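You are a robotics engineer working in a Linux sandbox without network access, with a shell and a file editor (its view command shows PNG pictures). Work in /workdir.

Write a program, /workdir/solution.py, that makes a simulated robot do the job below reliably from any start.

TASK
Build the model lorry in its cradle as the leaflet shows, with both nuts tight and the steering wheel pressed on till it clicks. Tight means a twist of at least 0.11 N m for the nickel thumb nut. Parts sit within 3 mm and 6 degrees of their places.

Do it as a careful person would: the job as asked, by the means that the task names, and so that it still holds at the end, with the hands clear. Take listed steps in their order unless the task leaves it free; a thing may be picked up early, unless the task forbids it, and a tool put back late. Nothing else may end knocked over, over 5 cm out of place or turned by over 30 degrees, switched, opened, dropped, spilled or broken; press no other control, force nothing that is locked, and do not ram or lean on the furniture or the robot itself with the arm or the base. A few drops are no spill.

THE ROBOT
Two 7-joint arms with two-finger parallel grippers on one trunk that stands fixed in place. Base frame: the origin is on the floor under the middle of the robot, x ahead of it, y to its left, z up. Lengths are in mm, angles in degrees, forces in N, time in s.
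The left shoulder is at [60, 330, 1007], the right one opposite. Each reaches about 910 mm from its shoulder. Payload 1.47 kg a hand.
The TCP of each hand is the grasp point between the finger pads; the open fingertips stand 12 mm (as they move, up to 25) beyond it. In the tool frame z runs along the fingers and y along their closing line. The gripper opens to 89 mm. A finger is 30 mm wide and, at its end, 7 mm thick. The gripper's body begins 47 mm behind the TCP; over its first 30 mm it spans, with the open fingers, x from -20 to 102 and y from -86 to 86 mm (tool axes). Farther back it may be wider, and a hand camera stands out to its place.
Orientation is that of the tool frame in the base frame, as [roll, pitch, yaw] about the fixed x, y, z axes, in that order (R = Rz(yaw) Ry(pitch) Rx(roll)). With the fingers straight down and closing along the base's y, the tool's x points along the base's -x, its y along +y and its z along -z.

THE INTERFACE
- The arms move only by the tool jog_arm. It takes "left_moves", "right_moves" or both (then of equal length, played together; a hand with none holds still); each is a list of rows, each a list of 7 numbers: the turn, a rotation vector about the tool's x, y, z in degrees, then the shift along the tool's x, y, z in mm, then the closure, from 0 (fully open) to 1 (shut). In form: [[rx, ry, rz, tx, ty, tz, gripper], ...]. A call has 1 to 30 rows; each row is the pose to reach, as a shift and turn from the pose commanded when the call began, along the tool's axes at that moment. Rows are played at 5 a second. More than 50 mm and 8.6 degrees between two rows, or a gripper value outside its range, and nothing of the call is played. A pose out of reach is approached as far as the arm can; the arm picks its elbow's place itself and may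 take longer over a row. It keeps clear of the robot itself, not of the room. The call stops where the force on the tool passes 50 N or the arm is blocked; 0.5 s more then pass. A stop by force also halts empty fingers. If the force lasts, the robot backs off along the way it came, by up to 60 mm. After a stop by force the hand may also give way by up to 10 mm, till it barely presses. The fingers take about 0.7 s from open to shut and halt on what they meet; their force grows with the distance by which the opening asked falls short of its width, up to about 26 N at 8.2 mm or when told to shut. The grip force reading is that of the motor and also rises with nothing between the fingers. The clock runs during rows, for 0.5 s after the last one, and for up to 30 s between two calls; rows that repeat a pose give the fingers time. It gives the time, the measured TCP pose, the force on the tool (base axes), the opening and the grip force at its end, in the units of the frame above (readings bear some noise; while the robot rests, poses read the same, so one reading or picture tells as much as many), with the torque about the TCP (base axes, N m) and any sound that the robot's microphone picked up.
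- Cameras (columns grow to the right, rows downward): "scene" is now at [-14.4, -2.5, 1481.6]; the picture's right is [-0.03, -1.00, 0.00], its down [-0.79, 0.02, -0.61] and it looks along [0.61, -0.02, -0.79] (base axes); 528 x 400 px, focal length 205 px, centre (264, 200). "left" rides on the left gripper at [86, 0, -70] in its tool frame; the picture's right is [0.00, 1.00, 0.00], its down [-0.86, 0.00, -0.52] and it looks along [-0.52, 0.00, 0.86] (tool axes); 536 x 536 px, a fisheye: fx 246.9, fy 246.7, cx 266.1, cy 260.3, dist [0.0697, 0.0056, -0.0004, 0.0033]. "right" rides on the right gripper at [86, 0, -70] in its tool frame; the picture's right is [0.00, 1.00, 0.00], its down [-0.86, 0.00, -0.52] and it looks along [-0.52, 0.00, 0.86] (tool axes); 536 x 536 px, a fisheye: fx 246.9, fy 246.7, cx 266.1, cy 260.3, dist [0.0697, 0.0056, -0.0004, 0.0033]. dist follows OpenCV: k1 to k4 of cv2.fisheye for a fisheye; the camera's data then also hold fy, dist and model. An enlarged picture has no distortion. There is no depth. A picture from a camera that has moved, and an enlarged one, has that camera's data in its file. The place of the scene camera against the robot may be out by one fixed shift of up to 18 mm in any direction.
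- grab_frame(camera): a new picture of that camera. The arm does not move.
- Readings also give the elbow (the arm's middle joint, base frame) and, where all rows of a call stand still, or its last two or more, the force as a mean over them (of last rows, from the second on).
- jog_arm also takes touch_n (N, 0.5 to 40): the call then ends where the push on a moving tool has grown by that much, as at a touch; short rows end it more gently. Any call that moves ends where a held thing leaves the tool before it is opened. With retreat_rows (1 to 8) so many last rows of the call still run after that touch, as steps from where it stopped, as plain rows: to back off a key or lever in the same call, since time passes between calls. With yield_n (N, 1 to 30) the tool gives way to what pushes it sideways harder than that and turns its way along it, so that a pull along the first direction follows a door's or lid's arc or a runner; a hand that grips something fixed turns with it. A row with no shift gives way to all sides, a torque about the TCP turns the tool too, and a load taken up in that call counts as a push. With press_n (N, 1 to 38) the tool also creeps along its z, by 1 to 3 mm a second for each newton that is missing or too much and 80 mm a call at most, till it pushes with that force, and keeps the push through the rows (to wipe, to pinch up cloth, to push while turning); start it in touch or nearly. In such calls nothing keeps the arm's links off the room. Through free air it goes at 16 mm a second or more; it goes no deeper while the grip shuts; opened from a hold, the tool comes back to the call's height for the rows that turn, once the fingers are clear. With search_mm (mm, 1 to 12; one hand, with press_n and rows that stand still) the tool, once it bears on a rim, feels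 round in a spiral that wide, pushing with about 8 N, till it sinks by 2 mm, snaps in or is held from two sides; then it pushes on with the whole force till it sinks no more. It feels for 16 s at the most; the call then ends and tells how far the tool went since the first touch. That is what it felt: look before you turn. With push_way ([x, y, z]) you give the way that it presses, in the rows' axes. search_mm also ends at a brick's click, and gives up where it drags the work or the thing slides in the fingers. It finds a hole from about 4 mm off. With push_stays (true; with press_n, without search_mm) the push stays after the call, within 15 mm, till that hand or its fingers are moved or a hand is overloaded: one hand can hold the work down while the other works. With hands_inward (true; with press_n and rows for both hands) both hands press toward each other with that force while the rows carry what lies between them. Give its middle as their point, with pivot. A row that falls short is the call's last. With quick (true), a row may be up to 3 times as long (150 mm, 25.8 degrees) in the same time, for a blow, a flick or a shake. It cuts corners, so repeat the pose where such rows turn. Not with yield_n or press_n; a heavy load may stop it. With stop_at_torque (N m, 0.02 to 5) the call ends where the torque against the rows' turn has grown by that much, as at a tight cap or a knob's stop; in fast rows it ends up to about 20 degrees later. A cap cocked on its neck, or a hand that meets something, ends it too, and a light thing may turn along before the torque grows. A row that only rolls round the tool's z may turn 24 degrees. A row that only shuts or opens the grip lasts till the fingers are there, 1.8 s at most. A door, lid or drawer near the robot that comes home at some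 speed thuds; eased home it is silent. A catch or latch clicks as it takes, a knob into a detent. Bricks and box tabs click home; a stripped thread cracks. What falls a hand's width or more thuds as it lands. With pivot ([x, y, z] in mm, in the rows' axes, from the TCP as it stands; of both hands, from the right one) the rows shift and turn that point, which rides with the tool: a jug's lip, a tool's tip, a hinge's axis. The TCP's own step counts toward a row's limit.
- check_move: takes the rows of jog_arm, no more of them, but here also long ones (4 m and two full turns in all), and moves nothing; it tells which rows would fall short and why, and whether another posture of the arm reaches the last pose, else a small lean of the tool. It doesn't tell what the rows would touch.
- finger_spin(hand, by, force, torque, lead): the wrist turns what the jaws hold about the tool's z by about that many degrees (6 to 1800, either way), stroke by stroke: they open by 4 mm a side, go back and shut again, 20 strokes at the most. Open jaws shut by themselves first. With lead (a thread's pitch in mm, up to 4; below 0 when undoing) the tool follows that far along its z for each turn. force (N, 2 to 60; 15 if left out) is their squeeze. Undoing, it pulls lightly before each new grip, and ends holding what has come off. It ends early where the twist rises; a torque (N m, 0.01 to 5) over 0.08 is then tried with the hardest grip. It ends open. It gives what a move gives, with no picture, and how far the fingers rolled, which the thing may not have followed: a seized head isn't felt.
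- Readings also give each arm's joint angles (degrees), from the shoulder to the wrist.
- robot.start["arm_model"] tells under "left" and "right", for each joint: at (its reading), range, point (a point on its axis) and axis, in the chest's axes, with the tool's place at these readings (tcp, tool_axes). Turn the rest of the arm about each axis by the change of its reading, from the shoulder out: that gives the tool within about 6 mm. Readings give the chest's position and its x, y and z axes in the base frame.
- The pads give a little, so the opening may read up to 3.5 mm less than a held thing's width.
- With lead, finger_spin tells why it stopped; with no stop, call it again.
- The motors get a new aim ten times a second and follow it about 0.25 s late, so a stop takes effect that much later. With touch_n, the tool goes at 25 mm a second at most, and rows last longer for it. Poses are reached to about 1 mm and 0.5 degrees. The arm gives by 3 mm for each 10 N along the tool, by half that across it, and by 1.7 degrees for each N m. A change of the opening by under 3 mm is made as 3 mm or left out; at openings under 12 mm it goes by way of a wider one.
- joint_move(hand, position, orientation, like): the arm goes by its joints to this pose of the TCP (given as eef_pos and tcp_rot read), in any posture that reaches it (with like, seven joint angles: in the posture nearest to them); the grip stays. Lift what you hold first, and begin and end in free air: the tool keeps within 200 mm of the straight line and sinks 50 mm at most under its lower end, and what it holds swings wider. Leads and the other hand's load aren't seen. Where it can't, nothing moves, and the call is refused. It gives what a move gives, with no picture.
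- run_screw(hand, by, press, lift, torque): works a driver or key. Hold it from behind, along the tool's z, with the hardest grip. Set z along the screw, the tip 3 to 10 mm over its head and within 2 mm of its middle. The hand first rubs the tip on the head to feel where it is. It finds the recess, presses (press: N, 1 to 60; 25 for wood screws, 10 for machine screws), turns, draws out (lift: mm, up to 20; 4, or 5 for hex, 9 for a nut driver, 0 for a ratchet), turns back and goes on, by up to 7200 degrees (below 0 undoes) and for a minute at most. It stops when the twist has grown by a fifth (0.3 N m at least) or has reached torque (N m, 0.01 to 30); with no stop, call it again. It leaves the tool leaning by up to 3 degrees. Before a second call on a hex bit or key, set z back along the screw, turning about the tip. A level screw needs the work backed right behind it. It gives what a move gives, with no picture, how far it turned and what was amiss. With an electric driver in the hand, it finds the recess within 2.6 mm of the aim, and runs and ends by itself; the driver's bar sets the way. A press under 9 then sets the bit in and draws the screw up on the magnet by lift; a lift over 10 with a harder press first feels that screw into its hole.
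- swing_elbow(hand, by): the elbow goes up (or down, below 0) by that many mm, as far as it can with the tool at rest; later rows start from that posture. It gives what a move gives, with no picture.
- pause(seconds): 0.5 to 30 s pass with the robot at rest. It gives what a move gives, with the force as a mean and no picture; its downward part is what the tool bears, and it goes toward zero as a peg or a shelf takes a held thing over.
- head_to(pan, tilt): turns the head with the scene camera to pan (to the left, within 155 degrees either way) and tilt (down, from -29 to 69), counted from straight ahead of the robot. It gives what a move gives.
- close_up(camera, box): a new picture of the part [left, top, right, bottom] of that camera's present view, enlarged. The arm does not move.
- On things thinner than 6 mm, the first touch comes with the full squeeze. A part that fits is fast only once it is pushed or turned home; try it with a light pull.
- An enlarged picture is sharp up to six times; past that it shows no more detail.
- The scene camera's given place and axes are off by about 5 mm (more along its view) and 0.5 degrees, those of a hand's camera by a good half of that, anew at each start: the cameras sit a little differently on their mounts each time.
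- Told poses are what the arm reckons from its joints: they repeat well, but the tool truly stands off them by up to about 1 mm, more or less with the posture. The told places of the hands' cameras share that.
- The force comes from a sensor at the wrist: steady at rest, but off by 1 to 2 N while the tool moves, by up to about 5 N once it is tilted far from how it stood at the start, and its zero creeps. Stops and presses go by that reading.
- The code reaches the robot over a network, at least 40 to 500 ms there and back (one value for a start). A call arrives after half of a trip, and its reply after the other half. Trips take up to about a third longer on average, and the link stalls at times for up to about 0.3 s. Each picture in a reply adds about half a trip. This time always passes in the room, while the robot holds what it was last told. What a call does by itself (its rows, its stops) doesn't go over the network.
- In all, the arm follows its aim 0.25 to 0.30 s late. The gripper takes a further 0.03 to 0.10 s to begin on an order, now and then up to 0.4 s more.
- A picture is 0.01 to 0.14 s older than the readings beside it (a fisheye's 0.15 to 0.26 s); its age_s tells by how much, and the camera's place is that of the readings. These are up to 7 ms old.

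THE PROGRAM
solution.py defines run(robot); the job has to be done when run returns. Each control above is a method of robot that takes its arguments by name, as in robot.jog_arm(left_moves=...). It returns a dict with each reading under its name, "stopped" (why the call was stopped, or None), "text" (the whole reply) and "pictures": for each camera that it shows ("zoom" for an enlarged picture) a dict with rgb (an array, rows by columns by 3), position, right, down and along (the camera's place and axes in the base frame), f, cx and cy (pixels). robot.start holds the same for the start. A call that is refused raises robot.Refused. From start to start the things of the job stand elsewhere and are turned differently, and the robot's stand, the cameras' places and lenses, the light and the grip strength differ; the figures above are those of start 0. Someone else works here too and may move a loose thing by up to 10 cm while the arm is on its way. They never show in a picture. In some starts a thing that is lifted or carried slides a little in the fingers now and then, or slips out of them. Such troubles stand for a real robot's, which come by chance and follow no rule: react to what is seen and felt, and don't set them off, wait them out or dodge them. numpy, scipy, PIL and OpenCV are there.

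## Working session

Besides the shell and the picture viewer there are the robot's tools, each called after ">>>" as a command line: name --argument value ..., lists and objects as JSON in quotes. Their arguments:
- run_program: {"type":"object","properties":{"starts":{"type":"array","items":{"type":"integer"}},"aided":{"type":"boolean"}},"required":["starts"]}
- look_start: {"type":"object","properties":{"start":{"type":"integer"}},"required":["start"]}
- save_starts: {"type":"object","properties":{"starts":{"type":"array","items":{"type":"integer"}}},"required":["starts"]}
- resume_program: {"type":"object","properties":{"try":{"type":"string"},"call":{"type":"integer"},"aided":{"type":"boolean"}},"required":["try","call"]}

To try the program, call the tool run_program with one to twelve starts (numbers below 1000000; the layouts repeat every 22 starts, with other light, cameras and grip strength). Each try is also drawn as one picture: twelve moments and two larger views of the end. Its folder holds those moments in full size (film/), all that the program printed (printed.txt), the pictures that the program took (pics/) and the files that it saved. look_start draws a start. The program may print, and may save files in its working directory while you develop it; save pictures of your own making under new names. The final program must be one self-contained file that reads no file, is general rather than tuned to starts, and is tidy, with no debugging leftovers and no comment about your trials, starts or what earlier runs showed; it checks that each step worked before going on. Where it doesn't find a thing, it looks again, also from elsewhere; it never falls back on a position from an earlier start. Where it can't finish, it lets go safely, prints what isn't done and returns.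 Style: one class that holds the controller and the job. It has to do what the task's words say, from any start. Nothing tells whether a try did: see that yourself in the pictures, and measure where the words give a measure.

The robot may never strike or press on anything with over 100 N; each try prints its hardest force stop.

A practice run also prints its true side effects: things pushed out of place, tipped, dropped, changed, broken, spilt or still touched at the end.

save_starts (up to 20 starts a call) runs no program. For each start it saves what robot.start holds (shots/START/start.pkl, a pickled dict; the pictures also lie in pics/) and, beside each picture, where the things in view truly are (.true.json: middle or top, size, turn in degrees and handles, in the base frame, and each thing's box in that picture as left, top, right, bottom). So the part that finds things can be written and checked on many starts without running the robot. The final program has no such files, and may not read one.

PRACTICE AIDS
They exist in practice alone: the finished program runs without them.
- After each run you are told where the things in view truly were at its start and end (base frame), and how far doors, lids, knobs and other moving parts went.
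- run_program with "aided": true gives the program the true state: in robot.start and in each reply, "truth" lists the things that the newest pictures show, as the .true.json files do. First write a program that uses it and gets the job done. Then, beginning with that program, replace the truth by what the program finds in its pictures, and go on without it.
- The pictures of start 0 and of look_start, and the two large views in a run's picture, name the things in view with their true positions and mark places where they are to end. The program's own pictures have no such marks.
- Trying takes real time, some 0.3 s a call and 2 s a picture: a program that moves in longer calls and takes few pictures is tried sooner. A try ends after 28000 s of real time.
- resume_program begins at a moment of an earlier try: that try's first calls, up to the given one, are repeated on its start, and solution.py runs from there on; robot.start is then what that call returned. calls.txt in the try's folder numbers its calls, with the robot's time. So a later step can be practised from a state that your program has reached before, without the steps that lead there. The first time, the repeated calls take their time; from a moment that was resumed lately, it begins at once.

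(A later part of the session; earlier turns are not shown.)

```bash
cd /workdir && python3 dev/ev.py 062_start204 > /tmp/e.txt; sed -n 28,135p /tmp/e.txt | cut -c1-150
```

```text
72 found wheel set [577.53 289.41 736.29] 167.1 0.61
72 plan wheel set (left, c2.0 w4, tip, [0, 0, 12.22], [77.07, 0, 0], [0.14, -0, 0], goal 0 room 20.0) (+2)
74 refit wheel set [0.41 0.41 0.41] [-1.33 -3.59 0.37] 0.05
74 SETBACK the wheel set is not where it was
78 search wheel set [[576.99, 288.68, 755.29], [576.99, 288.68, 755.29], [576.84, 281.88, 746.29], [642.5, 174.4, 767.37]]
87 locate wheel set 0.53 [576.69 288.81 759.48] 0.5
87 sits [225.16 54.9 -5.81] [-0.34 0.42 77.19] aside 231.8 rise -5.6
87 sits [319.16 54.9 -5.81] [-0.34 0.42 77.19] aside 323.9 rise -5.6
87 sits [362.16 54.9 -5.81] [-0.34 0.42 77.19] aside 366.4 rise -5.6
87 plan wheel set (left, c2.4 w4, tip, [0, 0, 12.22], [5.3, -0, 0], [0.14, -0, 0], goal 0 room 20.0) (+2)
90 refit wheel set [0.49 0.49 0.49] [0.71 2.64 0.39] 0.24
90 plan wheel set (left, c2.0 w4, tip, [0, 0, 12.22], [-138.7, -0, 0], [0.14, -0, 0], goal 0 room 20.0) 
96 grasp [-0.46 0.22 -0.36]
98 kept 0.33
101 kept 0.43
107 down 0.5
109 placed wheel set [0.66 0.65 0.66 0.49]
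109 sits [0.96 -1.23 1.55] [-3.52 0.34 0.19] aside 1.1 rise 3.9
112 placed wheel set [0.55 0.55 0.55 0.39]
115 placed wheel set [0.51 0.51 0.51 0.35]
115 sits [1.14 -0.85 1.14] [-3.25 0.41 0.03] aside 1.3 rise 3.3
115 SETBACK the wheel set is not home
117 plan wheel set (left, c2.2 w4, tip, [0, 0, 12.22], [0.36, 3.25, -0.41], [0.31, -0, 0], goal 0 room 12.5) 
119 refit wheel set [0.64 0.64 0.64] [0.23 0.51 -0.03] 0.12
119 plan wheel set (left, c2.2 w4, tip, [0, 0, 12.22], [0.48, 3.25, -0.41], [0.31, -0, 0], goal 0 room 12.6) 
125 grasp [-0.04 0.78 0.1]
127 kept 0.56
130 kept 0.57
134 down -0.3
136 placed wheel set [0.66 0.66 0.47 0.38]
136 sits [0.06 -0.16 -0.05] [-0.34 0.02 0.12] aside 0.1 rise 0.2
136 sits [0.06 -0.16 -0.05] [-0.34 0.02 0.12] aside 0.1 rise 0.2
136 plan wheel set (left, c2.1 w4, tip, [0, 0, 12.22], [5.3, -0, 0], [0.27, -0, 0], goal 0 room 20.0) (+1)
139 refit wheel set [0.46 0.46 0.46] [-2.63 0.22 0.42] 0.12
139 plan wheel set (left, c2.1 w4, tip, [0, 0, 12.22], [5.42, -0, 0], [0.27, -0, 0], goal 0 room 20.0) 
145 grasp [-0.08 0.03 -0.04]
147 kept 0.36
150 kept 0.38
153 down 0.4
155 placed wheel set [0.68 0.68 0.5 0.47]
155 sits [0.78 -1.7 1.89] [-3.95 0.23 0.13] aside 0.9 rise 4.5
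158 placed wheel set [0.59 0.59 0.59 0.4]
158 sits [0.43 -1.63 1.65] [-3.96 0.17 0.06] aside 0.6 rise 4.2
161 placed wheel set [0.6 0.6 0.6 0.37]
161 sits [0.51 -1.86 1.78] [-3.9 0.22 0.02] aside 0.8 rise 4.3
161 sits [0.51 -1.86 1.78] [-3.9 0.22 0.02] aside 0.8 rise 4.3
161 SETBACK the wheel set is not home
163 plan wheel set (left, c2.4 w4, tip, [0, 0, 12.22], [0.22, 3.9, -0.22], [0.2, -0, 0], goal 0 room 13.4) 
165 refit wheel set [0.61 0.61 0.61] [0.26 0.34 0.13] 0.15
165 plan wheel set (left, c2.4 w4, tip, [0, 0, 12.22], [0.38, 3.9, -0.22], [0.2, -0, 0], goal 0 room 13.2) 
171 grasp [-0.09 0.47 -0.78]
173 kept 0.6
176 kept 0.56
179 down -0.0
181 placed wheel set [0.66 0.66 0.48 0.38]
181 sits [0.06 -0.41 -0.15] [-0.52 0.03 0.17] aside 0.2 rise 0.2
181 sits [0.06 -0.41 -0.15] [-0.52 0.03 0.17] aside 0.2 rise 0.2
181 plan wheel set (left, c3.4 w4, tip, [0, 0, 12.22], [77.33, -0, -0.5], [0.2, -0, 0], goal 0 room 20.0) 
184 refit wheel set [0.69 0.69 0.69] [-0.19 -0.94 -0.09] -0.2
184 plan wheel set (left, c3.1 w4, tip, [0, 0, 12.22], [77.13, -0, -0.5], [0.2, -0, 0], goal 0 room 20.0) 
190 grasp [-0.42 -0.59 0.78]
192 kept 0.6
195 kept 0.56
199 down 0.8
201 placed wheel set [0.64 0.65 0.46 0.4]
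201 sits [0.99 -0.3 -0.4] [-0.32 0.35 0.19] aside 1.1 rise -0.1
201 sits [0.99 -0.3 -0.4] [-0.32 0.35 0.19] aside 1.1 rise -0.1
201 plan chassis (left, c10.3 w44, tip, [32.9, -0, 18.33], [-55.91, 10, -0], [-89.75, 10, 0], goal 0 room 2.7) 
204 refit chassis [0.34 0.33 0.3 0.24 0.22] [-2.17 2.8 0.45] 0.13
204 SETBACK the chassis is not where it was
208 search chassis [[703.49, 91.07, 755.18], [703.47, 91.11, 755.18], [711.67, 79.77, 746.29], [647.79, 173.19, 745.89], [639.52, -45.37, 758.15]]
217 locate chassis 0.89 [703.4 90.89 755.18] 0.0
217 sits [92.74 -72.06 -22] [0 0 33.89] aside 104.8 rise -22.0
220 placed wheel set [0.7 0.7 0.7 0.44]
220 sits [0.1 -0.12 -0.17] [-0.37 0.02 0.01] aside 0.1 rise 0.1
220 sits [0.1 -0.12 -0.17] [-0.37 0.02 0.01] aside 0.1 rise 0.1
225 placed wheel set [0.65 0.66 0.65 0.41]
225 sits [0.11 -0.3 -0.32] [-0.11 0.08 0.11] aside 0.3 rise -0.2
225 sits [0.11 -0.3 -0.32] [-0.11 0.08 0.11] aside 0.3 rise -0.2
228 placed wheel set [0.62 0.62 0.62 0.4]
228 sits [1.19 -0.3 -0.23] [-0.06 0.31 0.11] aside 1.3 rise -0.1
228 sits [1.19 -0.3 -0.23] [-0.06 0.31 0.11] aside 1.3 rise -0.1
228 plan chassis (left, c7.3 w44, tip, [32, -0, 16], [-55.85, -0, -0], [-89.8, -0, 0], goal 0 room 3.5) 
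233 refit chassis [0.65 0.65 0.55 0.56 0.57] [-0.64 0.48 0.71] 0.01
233 plan chassis (left, c6.4 w44, tip, [32, -0, 16], [-55.84, -0, -0], [-89.8, -0, 0], goal 0 room 3.9) 
239 grasp [-0.32 0.29 0.58]
241 kept 0.74
244 kept 0.64
281 down 3.9
284 kept 0.79
287 kept 0.7
304 down 2.0
306 placed chassis [0.79 0.79 0.79 0.79]
306 sits [-0.15 -0.59 1.15] [-0.19 0.34 -0.12] aside 0.6 rise 1.8
309 placed chassis [0.57 0.57 0.57 0.47]
312 placed chassis [0.45 0.45 0.46 0.45]
312 SETBACK the chassis is not home
318 search chassis [[633.7, 9.16, 759.21], [637.17, -102.76, 758.57], [652.35, 102.46, 757.48]]
329 locate chassis 0.76 [632.63 -1.94 777.93] 0.0
329 sits [-0.34 -1.55 0.65] [-0 -0 -0.23] aside 1.7 rise 0.7
329 plan load bed (right, c6.8 w58, tip, [0, 0, 6], [41.93, -0, -0], [89.9, -0, 0], goal 0 room 20.0) 
334 refit load bed [0.78 0.78 0.78] [-2.15 -0.49 -0.4] -0.1
334 plan load bed (right, c5.9 w58, tip, [0, 0, 6], [41.83, 0, -0], [89.9, -0, 0], goal 0 room 20.0) 
340 grasp [0.5 0.31 -3.72]
342 kept 0.59
345 kept 0.61
348 down -0.3
350 placed load bed [0.69 0.69 0.69 0.68]
```

```bash
cd /workdir && wc -l src/*.py && cat src/6_survey.py
```

```text
   376 src/1_geo.py
   207 src/2_parts.py
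   411 src/3_see.py
   191 src/4_plan.py
   270 src/5_class.py
   226 src/6_survey.py
   693 src/7_job.py
  2374 total

    # ------------------------------------------------------------ getting to know the place

    def nearest_hand(self, point):
        return min(HANDS, key=lambda hand: np.linalg.norm(point - self.shoulder[hand]))

    def find_cradle(self):
        """Find roughly where the cradle is: in the first pictures, else with each hand looking from its own side."""
        views, fits = list(self.lens.values()), []
        height = min(self.tool(hand)[2, 3] for hand in HANDS)
        for inward in (0, 5, 22):
            if inward:
                for hand in HANDS:
                    bearing = SENSE[hand] * inward
                    place = self.shoulder[hand] + 350 * direction(bearing)
                    vantage = tool_pose((*place[:2], height + 70), bearing, 25)
                    if not self.follow(hand, self.sweep(hand, self.tool(hand), vantage)):
                        raise Setback("the %s arm was stopped on its way" % hand)
                views = [self.picture(hand) for hand in HANDS]
            fits.append(fit_cradle([spot_cradle(views, height)], views))
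            LOG('cradle', fits[-1][0][:3, 3], yaw_of(fits[-1][0]), fits[-1][1])
            if fits[-1][1] > 0.3:
                break
        T, score = best_fit(fits)
        if score < 0.15:
            raise Setback("the cradle was not found")
        self.cradle = make_thing(CRADLE, T)
        self.things = [self.cradle]

    def overlook(self, hand, point, height=350):
        """Put the hand's camera high over a point of the table."""
        bearing = self.bearing(hand, point)
        place = np.r_[point[:2], self.level + height] - 65 * direction(bearing)
        self.travel(hand, self.within_reach(hand, tool_pose(place, bearing, 15)))

    def tiles(self):
        """Points of the table from above which the whole work place is seen."""
        frame = self.cradle.pose @ flat(yaw=180 * (self.cradle.pose[:2, 1] @ self.cradle.pose[:2, 3] > 0))
        places = ((245, 70), (245, -210), (-15, -150), (-15, 80), (-275, -130), (-275, 100))
        return moved(frame, [(x, y, 10) for x, y in places])

    def survey(self):
        """Look over the table, calibrate both cameras and list what there is."""
        if self.cradle is None:
            self.find_cradle()
        for hand in HANDS:
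            self.follow(hand, [flat(z=max(self.level + 360 - self.tool(hand)[2, 3], 0)) @ self.tool(hand)])
            self.park(hand)
        self.mount_error = {hand: np.eye(4) for hand in HANDS}
        first = self.nearest_hand(self.cradle.pose[:3, 3])
        order = sorted(HANDS, key=lambda hand: hand == first)
        views = []
        for hand in order:
            for point in self.tiles():
                if self.nearest_hand(point) == hand:
                    self.overlook(hand, point)
                    views += [(hand, self.picture(hand)), (hand, self.picture(hand, point, 400))]
        pictures = [view for _, view in views]
        enlarged = pictures[1::2]
        self.cradle.pose, _ = fit_cradle([self.cradle.pose, spot_cradle(enlarged, self.level + 300)], enlarged)
        LOG('cradle again', self.cradle.pose[:3, 3], yaw_of(self.cradle.pose), _)
        self.others, _ = lay_of_the_table(pictures, self.things, self.cradle.pose[:3, 3])
        for hand in reversed(order):
            try:
                self.calibrate(hand)
            except Setback:
                if hand == first:
                    raise
                self.recover()
        for hand, view in views:
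            view.pose = view.pose @ self.mount_error[hand]
        self.take_stock(enlarged)
        self.others, self.free_top = lay_of_the_table(pictures, self.things, self.cradle.pose[:3, 3])
        KEEP('survey', (views, self.cradle.pose))

    def calibrate(self, hand):
        """Find how the hand's camera really sits, from the cradle seen from four sides and one touch on it."""
        middle = moved(self.cradle.pose, (0, 0, 10))
        bearing, corners, fits = self.bearing(hand, middle), box(-108, 108, -52, 52, 0, 10), []
        for roll, height, back in ((-125, 110, 60), (-40, 160, -20), (40, 110, 70), (125, 160, 0)):
            yaw = bearing + roll
            self.travel(hand, self.raised_clear(hand, tool_pose(middle + height * UP - back * direction(yaw), yaw)))
            view = self.picture(hand, middle, 260)
            T, _ = search(CRADLE.shape, self.cradle.pose, [view], (12, 12, 10, 0, 0, 2), pitch=1.5)
            for grain in (0.5, 0.25, 0.15):
                T, score = refine(CRADLE.shape, T, [view], (3, 3, 3, 1, 1, 1), grain=grain)
            SHOW('cal', view, [(CRADLE.shape, T)], score)
            if score > 0.25:
                fits.append((view.pose, moved(inverse(view.pose) @ T, corners)))
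        if len(fits) < 3:
            raise Setback("the %s camera does not show the cradle well enough" % hand)
        level, above = self.level, tool_pose(middle + 42 * UP, bearing + 90)
        if stretch_of(self.shoulder[hand], above) < 640:
            self.travel(hand, flat(z=60) @ above, 0)
            near = self.follow(hand, [above], touch_n=3)
            if not near or self.follow(hand, [flat(z=-35) @ above], step=1.5, touch_n=2):
                raise Setback("the cradle is not at the height where it was seen")
            level = self.tool(hand)[2, 3] - tip_of(0) - 10
            self.follow(hand, [flat(z=60) @ above], FULL_OPENING)

        def misfit(x):
            error, cradle = pose(x[:3], x[3:6]), flat(x[6], x[7], level, x[8])
            return np.r_[np.ravel([moved(camera @ error, seen) - moved(cradle, corners) for camera, seen in fits]),
                         x[:6] / (20, 20, 20, 3, 3, 3)]

        guess = np.r_[np.zeros(6), middle[:2], yaw_of(self.cradle.pose)]
        x = least_squares(misfit, guess, loss="cauchy", f_scale=0.7).x
        LOG('cal', hand, x.round(2), level, 'rms', misfit(x)[:-6].reshape(-1, 3).std(0).round(2))
        self.mount_error[hand] = pose(x[:3], x[3:6])
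        if hand == self.nearest_hand(middle):
            self.cradle.pose = flat(x[6], x[7], level, x[8])

    def of_kind(self, *kinds):
        return [thing for thing in self.things if thing.kind in kinds]

    def missing(self, kind):
        return kind.count - len(self.of_kind(kind))

    def unlisted(self, found):
        """Of sightings, the clear ones where nothing is listed, the best first."""
        for thing in sorted(found, key=lambda thing: -thing.score):
            wanted = thing.score > 0.38 and self.missing(thing.kind)
            if wanted and all(overlap(thing, other) < 0.3 for other in self.things):
                yield thing

    def take_stock(self, views):
        """List the loose things that the views show."""
        for thing in self.unlisted(thing for view in views for thing in sightings(view, LOOSE, self.level)):
            self.things.append(thing)
            LOG('found', thing.kind.name, thing.pose[:3, 3], round(yaw_of(thing.pose), 1), round(thing.score, 2))
            if thing.kind is HOLDER:
                self.list_boards(thing, views)

    def list_boards(self, holder, views):
        """Find which way round the holder stands, and which of its slots are full."""
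        def fitted(kind, T):
            scores = [refine(kind.shape, T, [view], (1.5, 1.5, 1.5, 0, 0, 1), grain=0.4)[1] for view in views]
            return make_thing(kind, T, np.mean(scores))

        def likeliest(kind, way):
            slots = [fitted(kind, way @ flat(0, y, 4)) for other, y in BOARDS_IN_HOLDER if other is kind]
            return sorted(slots, key=lambda board: -board.score)[:self.missing(kind)]

        views = [weighed(view, SIDE_BOARD, self.things) for view in views if shows(view, holder.pose[:3, 3], 60)]
        ways = [likeliest(END_BOARD, way) + likeliest(SIDE_BOARD, way) for way in holder.pose @ HOLDER.alike]
        LOG('holder ways', [np.round([b.score for b in boards], 2) for boards in ways])
        boards = max(ways, key=lambda boards: sum(board.score for board in boards))
        self.things += [board for board in boards if board.score > 0.2 or not self.searches]

    def in_holder(self, thing):
        loose_board = thing.kind in BOARDS and thing.seat is None
        return loose_board and any(overlap(thing, holder) > 0.9 for holder in self.of_kind(HOLDER))

    def forget(self, *things):
        """Strike things that are not where they were thought to be off the list."""
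        self.last_seen = moved(things[0].pose, things[0].kind.middle)
        self.things = self.things_but(*things)

    def look_round(self, point, size):
        """Pictures of a place from three sides."""
        hand = self.nearest_hand(point)
        bearing, distance = self.bearing(hand, point), np.linalg.norm((point - self.shoulder[hand])[:2])
        lean = pose(point, np.interp(distance, (150, 300, 660, 820), (25, 0, 0, -35)) * direction(bearing + 90))
        rolls = np.array([-115, 0, 115]) * (1 if wrap(yaw_of(self.tool(hand)) - bearing) < 0 else -1)
        views = []
        for roll in rolls + 12 * (self.searches % 3 - 1):
            tool = lean @ tool_pose(max(75, 0.8 * size - 70) * UP, bearing + roll)
            self.travel(hand, self.raised_clear(hand, tool, FULL_OPENING), FULL_OPENING)
            views.append(self.picture(hand, point, size))
        return views

    def find_near(self, kind, place, guesses):
        """Look from three sides for a thing that lies near a place, any way up; gives the best fit and the views."""
        for _ in range(2):
            views = [weighed(view, kind, self.things) for view in self.look_round(place, kind.size + 90)]
            KEEP('locate', (kind, views, self.things, place, (self.level, guesses)))
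            thing = locate(kind, views, self.screens(flat(*place)), place, self.level, guesses)
            SHOW('locate ' + kind.name, views, [(kind.shape, thing.pose)], thing.score, moved(thing.pose, kind.middle), tilt_of(thing.pose[:3, 2]))
            looked_at, place = place, moved(thing.pose, kind.middle)
            if not LIKELY / 2 < thing.score < CERTAIN or np.linalg.norm(place - looked_at) < 30:
                break
        return thing, views

    def candidates(self, kind):
        """Gives, spot by spot, the fits of a missing thing: where it was last seen, then all over the table."""
        start = self.cradle.pose[:3, 3] if self.last_seen is None else np.r_[self.last_seen[:2], self.level]
        shift, tried = 30 * direction(137 * self.searches), []
        for point in [start, *sorted(self.tiles() + shift, key=lambda tile: np.linalg.norm(tile - start))]:
            hand = self.nearest_hand(point)
            self.overlook(hand, point, 260 if point is start else 320)
            view = weighed(self.picture(hand, point, 380), kind, self.things)
            upright = [] if kind in BOARDS else sightings(view, [kind], self.level)
            standing = [thing.pose for thing in self.unlisted(upright)][:2]
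            leads = [moved(T, kind.middle) for T in standing]
            leads += leads_in(view, kind, self.free_top, self.others if self.last_seen is not None else self.others[:0])
            SHOW('search ' + kind.name, view, [(kind.shape, T) for T in standing], leads)
            if point is start and self.last_seen is not None:
                leads.append(start + 20 * UP)
            for lead in leads:
                if all(np.linalg.norm(lead - other) > 25 for other in tried):
                    tried.append(lead)
                    yield self.find_near(kind, lead, self.likely_poses + standing)

    def look_for(self, kind):
        """Search for a missing thing and list it. A weak fit ends the search only near where the thing was lost."""
        self.searches += 1
        finds = []
        for thing, views in self.candidates(kind):
            finds.append((thing, views))
            new = all(gap_between(thing.pose, T)[0] > 25 for T in self.weak_finds)
            near = self.last_seen is not None and radius_of(moved(thing.pose, kind.middle) - self.last_seen) < 70
            if thing.score > (LIKELY if new and near else CERTAIN):
                break
        thing, views = max(finds, key=lambda find: find[0].score, default=(None, None))
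        self.last_seen = None
        if thing is None or thing.score < LIKELY:
            raise Setback("a %s was not found" % kind.name)
        if thing.score < CERTAIN:
            self.weak_finds.append(thing.pose)
        self.things.append(thing)
        thing.untouched = False
        distance = cKDTree(moved(thing.pose, kind.shape.cloud)[:, :2]).query(self.others[:, :2])[0]
        self.others = self.others[distance > 20]
        if kind is HOLDER:
            self.list_boards(thing, views)
        return thing
```

```bash
cd /workdir && cat src/5_class.py
```

```text
def view_of(picture, usual_tone=None):
    T = flat(*picture["position"])
    T[:3, :3] = Rotation.from_matrix(np.array([picture[name] for name in ("right", "down", "along")]).T).as_matrix()
    return SimpleNamespace(rgb=picture["rgb"], pose=T, fx=picture["f"], fy=picture.get("fy", picture["f"]),
                           cx=picture["cx"], cy=picture["cy"], dist=picture.get("dist"), screens=[], mask=None,
                           tone=tone_of(picture["rgb"], usual_tone))


# ---------------------------------------------------------------- the controller and the job

SURE, SEEN = 0.58, 0.47  # the least scores of a close fit: to need no further look, and to count at all
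CERTAIN, LIKELY = 0.5, 0.34  # the same for a thing that may lie any way up
SLIDES = ((0.03, [(0, 0, 7, 0, 0, 0)], 0.25),  # how much better a slide must fit, how far it is sought, and its play
          (0.12, [(9, 0, 9, 0, 14, 0), (3, 0, 3, 0, 6, 0)], 2))
FIRM_TWIST, TEST_TWIST = 0.24, 0.15  # N m: the most that a nut is turned with, and what it must then resist


class Setback(Exception):
    """Something did not go as it should; the text says what."""


TROUBLES = (Setback, ValueError, IndexError, cv2.error)  # the last three come of pictures that nothing can be fitted to


class LorryBuilder:
    """Drives the two arms, keeps a list of the kit's things and works through the leaflet."""

    def __init__(self, robot):
        self.robot = robot
        self.readings = dict(robot.start)
        self.arm = robot.start["arm_model"]
        self.shoulder = {hand: np.add(robot.start["chest position"], self.arm[hand]["point"][0]) for hand in HANDS}
        self.lens = {hand: view_of(robot.start["pictures"][hand]) for hand in HANDS}
        self.offset = {hand: np.zeros(3) for hand in HANDS}  # from the told TCP to the one that the camera's data give
        self.mount_error = {hand: np.eye(4) for hand in HANDS}
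        self.opening = {hand: FULL_OPENING for hand in HANDS}
        self.busy_hand = None  # the one hand that is over the work; the other one is parked
        self.held = None
        self.cradle = None
        self.things = []
        self.others = np.zeros((0, 3))  # points round whatever else stands on the table
        self.free_top = np.zeros((0, 3))
        self.last_seen = None  # where a thing went missing
        self.likely_poses = []  # where it may have come to rest
        self.failed_holds = []
        self.weak_finds = []
        self.searches = 0

    # ------------------------------------------------------------ talking to the robot

    def call(self, name, **arguments):
        try:
            reply = getattr(self.robot, name)(**arguments)
        except self.robot.Refused as refusal:
            raise Setback("%s was refused (%s)" % (name, refusal))
        self.readings.update({"heard": "", **reply})
        return reply

    def tool(self, hand):
        T = flat(*self.readings[hand + "_eef_pos"] + self.offset[hand])
        T[:3, :3] = Rotation.from_euler("xyz", self.readings[hand + "_tcp_rot"], degrees=True).as_matrix()
        return T

    def width(self, hand):
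        return self.readings[hand + "_gripper_width"]

    def joints(self, hand):
        return self.readings[hand + "_joint angles"]

    def take_posture(self, hand, angles):
        """Go by the joints to where the robot's model of its arm has the tool at these angles."""
        arm = self.arm[hand]
        T = flat(*self.readings["chest position"])
        for angle, at, point, axis in zip(angles, arm["at"], np.array(arm["point"]), np.array(arm["axis"])):
            T = T @ pose(point, (angle - at) * axis) @ flat(*-point)
        turn = Rotation.from_matrix(T[:3, :3] @ np.transpose(arm["tool_axes"]))
        self.call("joint_move", hand=hand, position=moved(T, arm["tcp"]).tolist(),
                  orientation=turn.as_euler("xyz", degrees=True).tolist(), like=[float(angle) for angle in angles])
        self.mind_grip(hand)

    def play(self, hand, poses, opening=None, **options):
        """Go through the poses, in the arm's steps of 1 mm and half a degree; tells whether it got to the last."""
        if opening is not None:
            self.opening[hand] = opening
        closure = float(np.clip(1 - self.opening[hand] / FULL_OPENING, 0, 1))
        for first in range(0, len(poses), 30):
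            now = self.tool(hand)
            steps = [(np.round(2 * turn_of(T @ inverse(now))) / 2, np.round(T[:3, 3] - now[:3, 3]))
                     for T in poses[first:first + 30]]
            rows = [[*np.ravel(step @ now[:3, :3]).tolist(), closure] for step in steps]
            reply = self.call("jog_arm", **{hand + "_moves": rows}, **options)
            self.mind_grip(hand)
            if reply["stopped"] or any("out of reach" in key for key in reply):
                return False
        return True

    def mind_grip(self, hand):
        """If the held thing has left its place in the fingers, open them so that they take nothing along."""
        if self.held is None:
            return
        if self.width(hand) > max(self.held.width - 4, 0.5) and "left the tool" not in (self.readings["stopped"] or ""):
            return
        thing, self.held = self.held, None
        thing.pose = self.tool(hand) @ inverse(thing.grip)
        self.set_jaws(hand, opening_for(thing.width + 2))
        self.forget(thing)
        raise Setback("the %s slipped out of the fingers" % thing.kind.name)

    def follow(self, hand, stations, opening=None, step=45.0, **options):
        """Go from station to station in straight lines."""
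        stations = [self.tool(hand), *stations]
        poses = [T for start, end in zip(stations, stations[1:]) for T in between(start, end, step)]
        return self.play(hand, poses + poses[-1:], opening, **options)

    def set_jaws(self, hand, opening):
        self.play(hand, [self.tool(hand)] * 2, opening)

    def picture(self, hand, point=None, size=None):
        """A picture by the hand's camera: all of it, or `size` mm across round a point."""
        if point is None:
            picture = self.call("grab_frame", camera=hand)["pictures"][hand]
        else:
            lens = SimpleNamespace(**{**vars(self.lens[hand]), "pose": self.tool(hand) @ CAMERA_MOUNT})
            half = np.arctan2(size / 2, np.linalg.norm(point - lens.pose[:3, 3])) * lens.fx
            middle = np.clip(project(lens, [point])[0], half + 45, np.array(lens.rgb.shape[1::-1]) - half - 45)
            corners = [int(round(value)) for value in (*(middle - half), *(middle + half))]
            picture = self.call("close_up", camera=hand, box=corners)["pictures"]["zoom"]
        view = view_of(picture, self.lens[hand].tone)
        self.lens[hand].tone = view.tone
        view.tool = view.pose @ inverse(CAMERA_MOUNT)
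        self.offset[hand] = view.tool[:3, 3] - self.readings[hand + "_eef_pos"]
        view.pose = view.pose @ self.mount_error[hand]
        view.screens = [(hand_screen(self.width(hand)), view.tool)]
        return view

    # ------------------------------------------------------------ moving about

    @property
    def level(self):
        return self.cradle.pose[2, 3]

    def bearing(self, hand, point):
        return heading(point - self.shoulder[hand])

    def things_but(self, *without):
        return [thing for thing in self.things if not any(thing is other for other in without)]

    def cloud(self, *without):
        """Points on all known things but these."""
        return np.vstack([moved(thing.pose, thing.kind.shape.cloud) for thing in self.things_but(*without)])

    def surroundings(self, thing):
        """Points on all that stands on the table but this thing."""
        return np.vstack([self.cloud(thing), self.others])

    def within_reach(self, hand, tool):
        """The pose, drawn towards or pushed away from the shoulder as far as the arm needs."""
        outward = direction(self.bearing(hand, tool[:3, 3]))
        while stretch_of(self.shoulder[hand], tool) > 642 and (tool[:3, 3] - self.shoulder[hand]) @ outward > 300:
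            tool = flat(*-3 * outward) @ tool
        while (tool[:3, 3] - 247 * tool[:3, 2] - self.shoulder[hand]) @ outward < 212:
            tool = flat(*3 * outward) @ tool
        return tool

    def sweep(self, hand, start, end):
        """Poses from start to end that keep the wrist away from the end of its roll, and bent while it turns."""
        first, last = angles_of(start), angles_of(end)
        roll = self.bearing(hand, start[:3, 3]) - SENSE[hand] * self.joints(hand)[6]
        first[0] = roll + wrap(first[0] - roll)
        last[0] = self.bearing(hand, end[:3, 3]) + wrap(last[0] - self.bearing(hand, end[:3, 3]))
        count = int(max(gap_between(start, end)[0] / 42, np.linalg.norm(last - first) / 7.5)) + 2
        yaws, leans, sides = np.linspace(first, last, count).T
        most = np.maximum(*(abs(lean) - 2 * abs(yaws - yaw) for yaw, lean, _ in (first, last))).clip(25)
        return list(map(tool_pose, np.linspace(start[:3, 3], end[:3, 3], count), yaws, leans.clip(-most, most), sides))

    def bulk(self, hand, opening):
        """The boxes of the hand and of what it holds."""
        if self.held is None:
            return hand_boxes(*sorted((self.width(hand), opening)))
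        corners = moved(inverse(self.held.grip), self.held.kind.shape.corners)
        (x0, y0, z0), (x1, y1, z1) = corners.min(0), corners.max(0)
        return np.vstack([hand_boxes(self.width(hand), self.width(hand)), (x0, x1, 0, max(-y0, y1), z0, z1)])

    def away(self, hand, tool):
        """The way to get clear of tall things: up, and for a hand that is far out, back."""
        outward = (tool[:3, 3] - self.shoulder[hand]) * (1, 1, 0)
        far = np.clip((np.linalg.norm(outward) - 350) / 200, 0, 1)
        return (1 - 0.6 * far) * UP - far * outward / np.linalg.norm(outward)

    def raised_clear(self, hand, tool, opening=None):
        """The pose, raised and drawn back till the hand and its load are clear of all things."""
        boxes = self.bulk(hand, self.opening[hand] if opening is None else opening)
        cloud = self.cloud(self.held)
        for _ in range(100):
            reached = self.within_reach(hand, tool)
            if clearance(reached, boxes, cloud) < 13 or lowest_of(reached, boxes) < self.level + 5:
                tool = flat(z=4) @ tool
            elif clearance(reached, boxes, self.others) < 8:
                tool = flat(*6 * self.away(hand, tool)) @ tool
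            else:
                break
        return reached

    def travel(self, hand, goal, opening=None):
        """Bring the hand to a pose, starting again from a plain posture if a joint runs out of way."""
        if self.busy_hand not in (None, hand):
            self.park(self.busy_hand)
        self.busy_hand = hand
        if self.flipped(hand):
            self.unwind(hand)
        arrived = self.cross(hand, goal, opening)
        if not self.readings["stopped"] and (not arrived or self.flipped(hand) or abs(self.joints(hand)[0]) > 160):
            self.unwind(hand)
            arrived = self.cross(hand, goal, opening)
        if not arrived:
            raise Setback("the %s arm was stopped on its way" % hand)

    def cross(self, hand, goal, opening=None):
        """Go up, over the things and round whatever is tall, and down to the goal; tells whether it got there."""
        boxes = self.bulk(hand, self.opening[hand] if opening is None else opening)
        way, cloud = self.sweep(hand, self.tool(hand), goal), thinned(self.cloud(self.held), np.full(3, 1e4))
        height = min(way[0][2, 3], goal[2, 3])
        while True:
            raised = [self.within_reach(hand, flat(z=max(height - T[2, 3], 0)) @ T) for T in way]
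            if all(clearance(T, boxes, cloud) > 12 and lowest_of(T, boxes) > self.level + 12 for T in raised):
                break
            height += 6
        pulls, aways = np.zeros(len(raised)), [self.away(hand, T) for T in raised]
        for i in range(1, len(raised) - 1):
            while clearance(flat(*pulls[i] * aways[i]) @ raised[i], boxes, self.others) < 15 and pulls[i] < 250:
                pulls[i] += 10
        pulls[1:-1] = np.maximum(pulls[1:-1], np.maximum(pulls[2:], pulls[:-2]) - 15)
        stations = [self.within_reach(hand, flat(*pull * away) @ T) for pull, away, T in zip(pulls, aways, raised)]
        straight_up = [flat(z=min(raised[0][2, 3] - way[0][2, 3], 45)) @ way[0]]
        straight_down = [flat(z=min(raised[-1][2, 3] - goal[2, 3], 45)) @ goal]
        return self.follow(hand, straight_up) and self.follow(hand, stations + straight_down + [goal], opening)

    def park(self, hand):
        bearing = 20 if hand == "left" else -60
        place = self.shoulder[hand] + 300 * direction(bearing)
        self.travel(hand, tool_pose((*place[:2], self.level + 360), bearing))
        self.busy_hand = None

    def winding(self, hand):
        """How far the shoulder joint is from facing the hand."""
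        return self.joints(hand)[0] - SENSE[hand] * self.bearing(hand, self.tool(hand)[:3, 3])

    def flipped(self, hand):
        """Whether the wrist has gone over backwards, where it has little way."""
        return abs(self.joints(hand)[4]) > 90 and self.joints(hand)[5] < -30

    def unwind(self, hand):
        """Get clear of the table and take a plain posture, with the upper arm upright and all else facing the hand."""
        facing = np.clip(SENSE[hand] * self.bearing(hand, self.tool(hand)[:3, 3]), -60, 45)
        bearing, own_side = SENSE[hand] * facing, -SENSE[hand] * LEFT
        home = tool_pose((*(self.shoulder[hand] + 455 * direction(bearing))[:2], self.level + 330), bearing)
        for escape in (self.away(hand, self.tool(hand)), own_side + UP, AHEAD + UP / 2, own_side + AHEAD, UP, UP):
            if self.flipped(hand):
                tool = flat(z=40) @ self.tool(hand)
                self.follow(hand, [tool, self.within_reach(hand, flat(z=max(self.level + 260 - tool[2, 3], 0)) @ tool)])
                for twist, roll in (self.joints(hand)[4::2], (0, 0)):
                    self.take_posture(hand, (facing, -38, 0, 145, twist, 0, roll))
            if self.cross(hand, self.raised_clear(hand, home)) and not self.flipped(hand):
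                self.call("swing_elbow", hand=hand, by=400)
                LOG('unwinding', np.round(self.joints(hand)))
                return self.take_posture(hand, (facing, -5, 0, 106, 0, 79, 0))
            self.follow(hand, [flat(*25 * escape) @ self.tool(hand)], touch_n=4)
        raise Setback("the %s arm is stuck" % hand)
```

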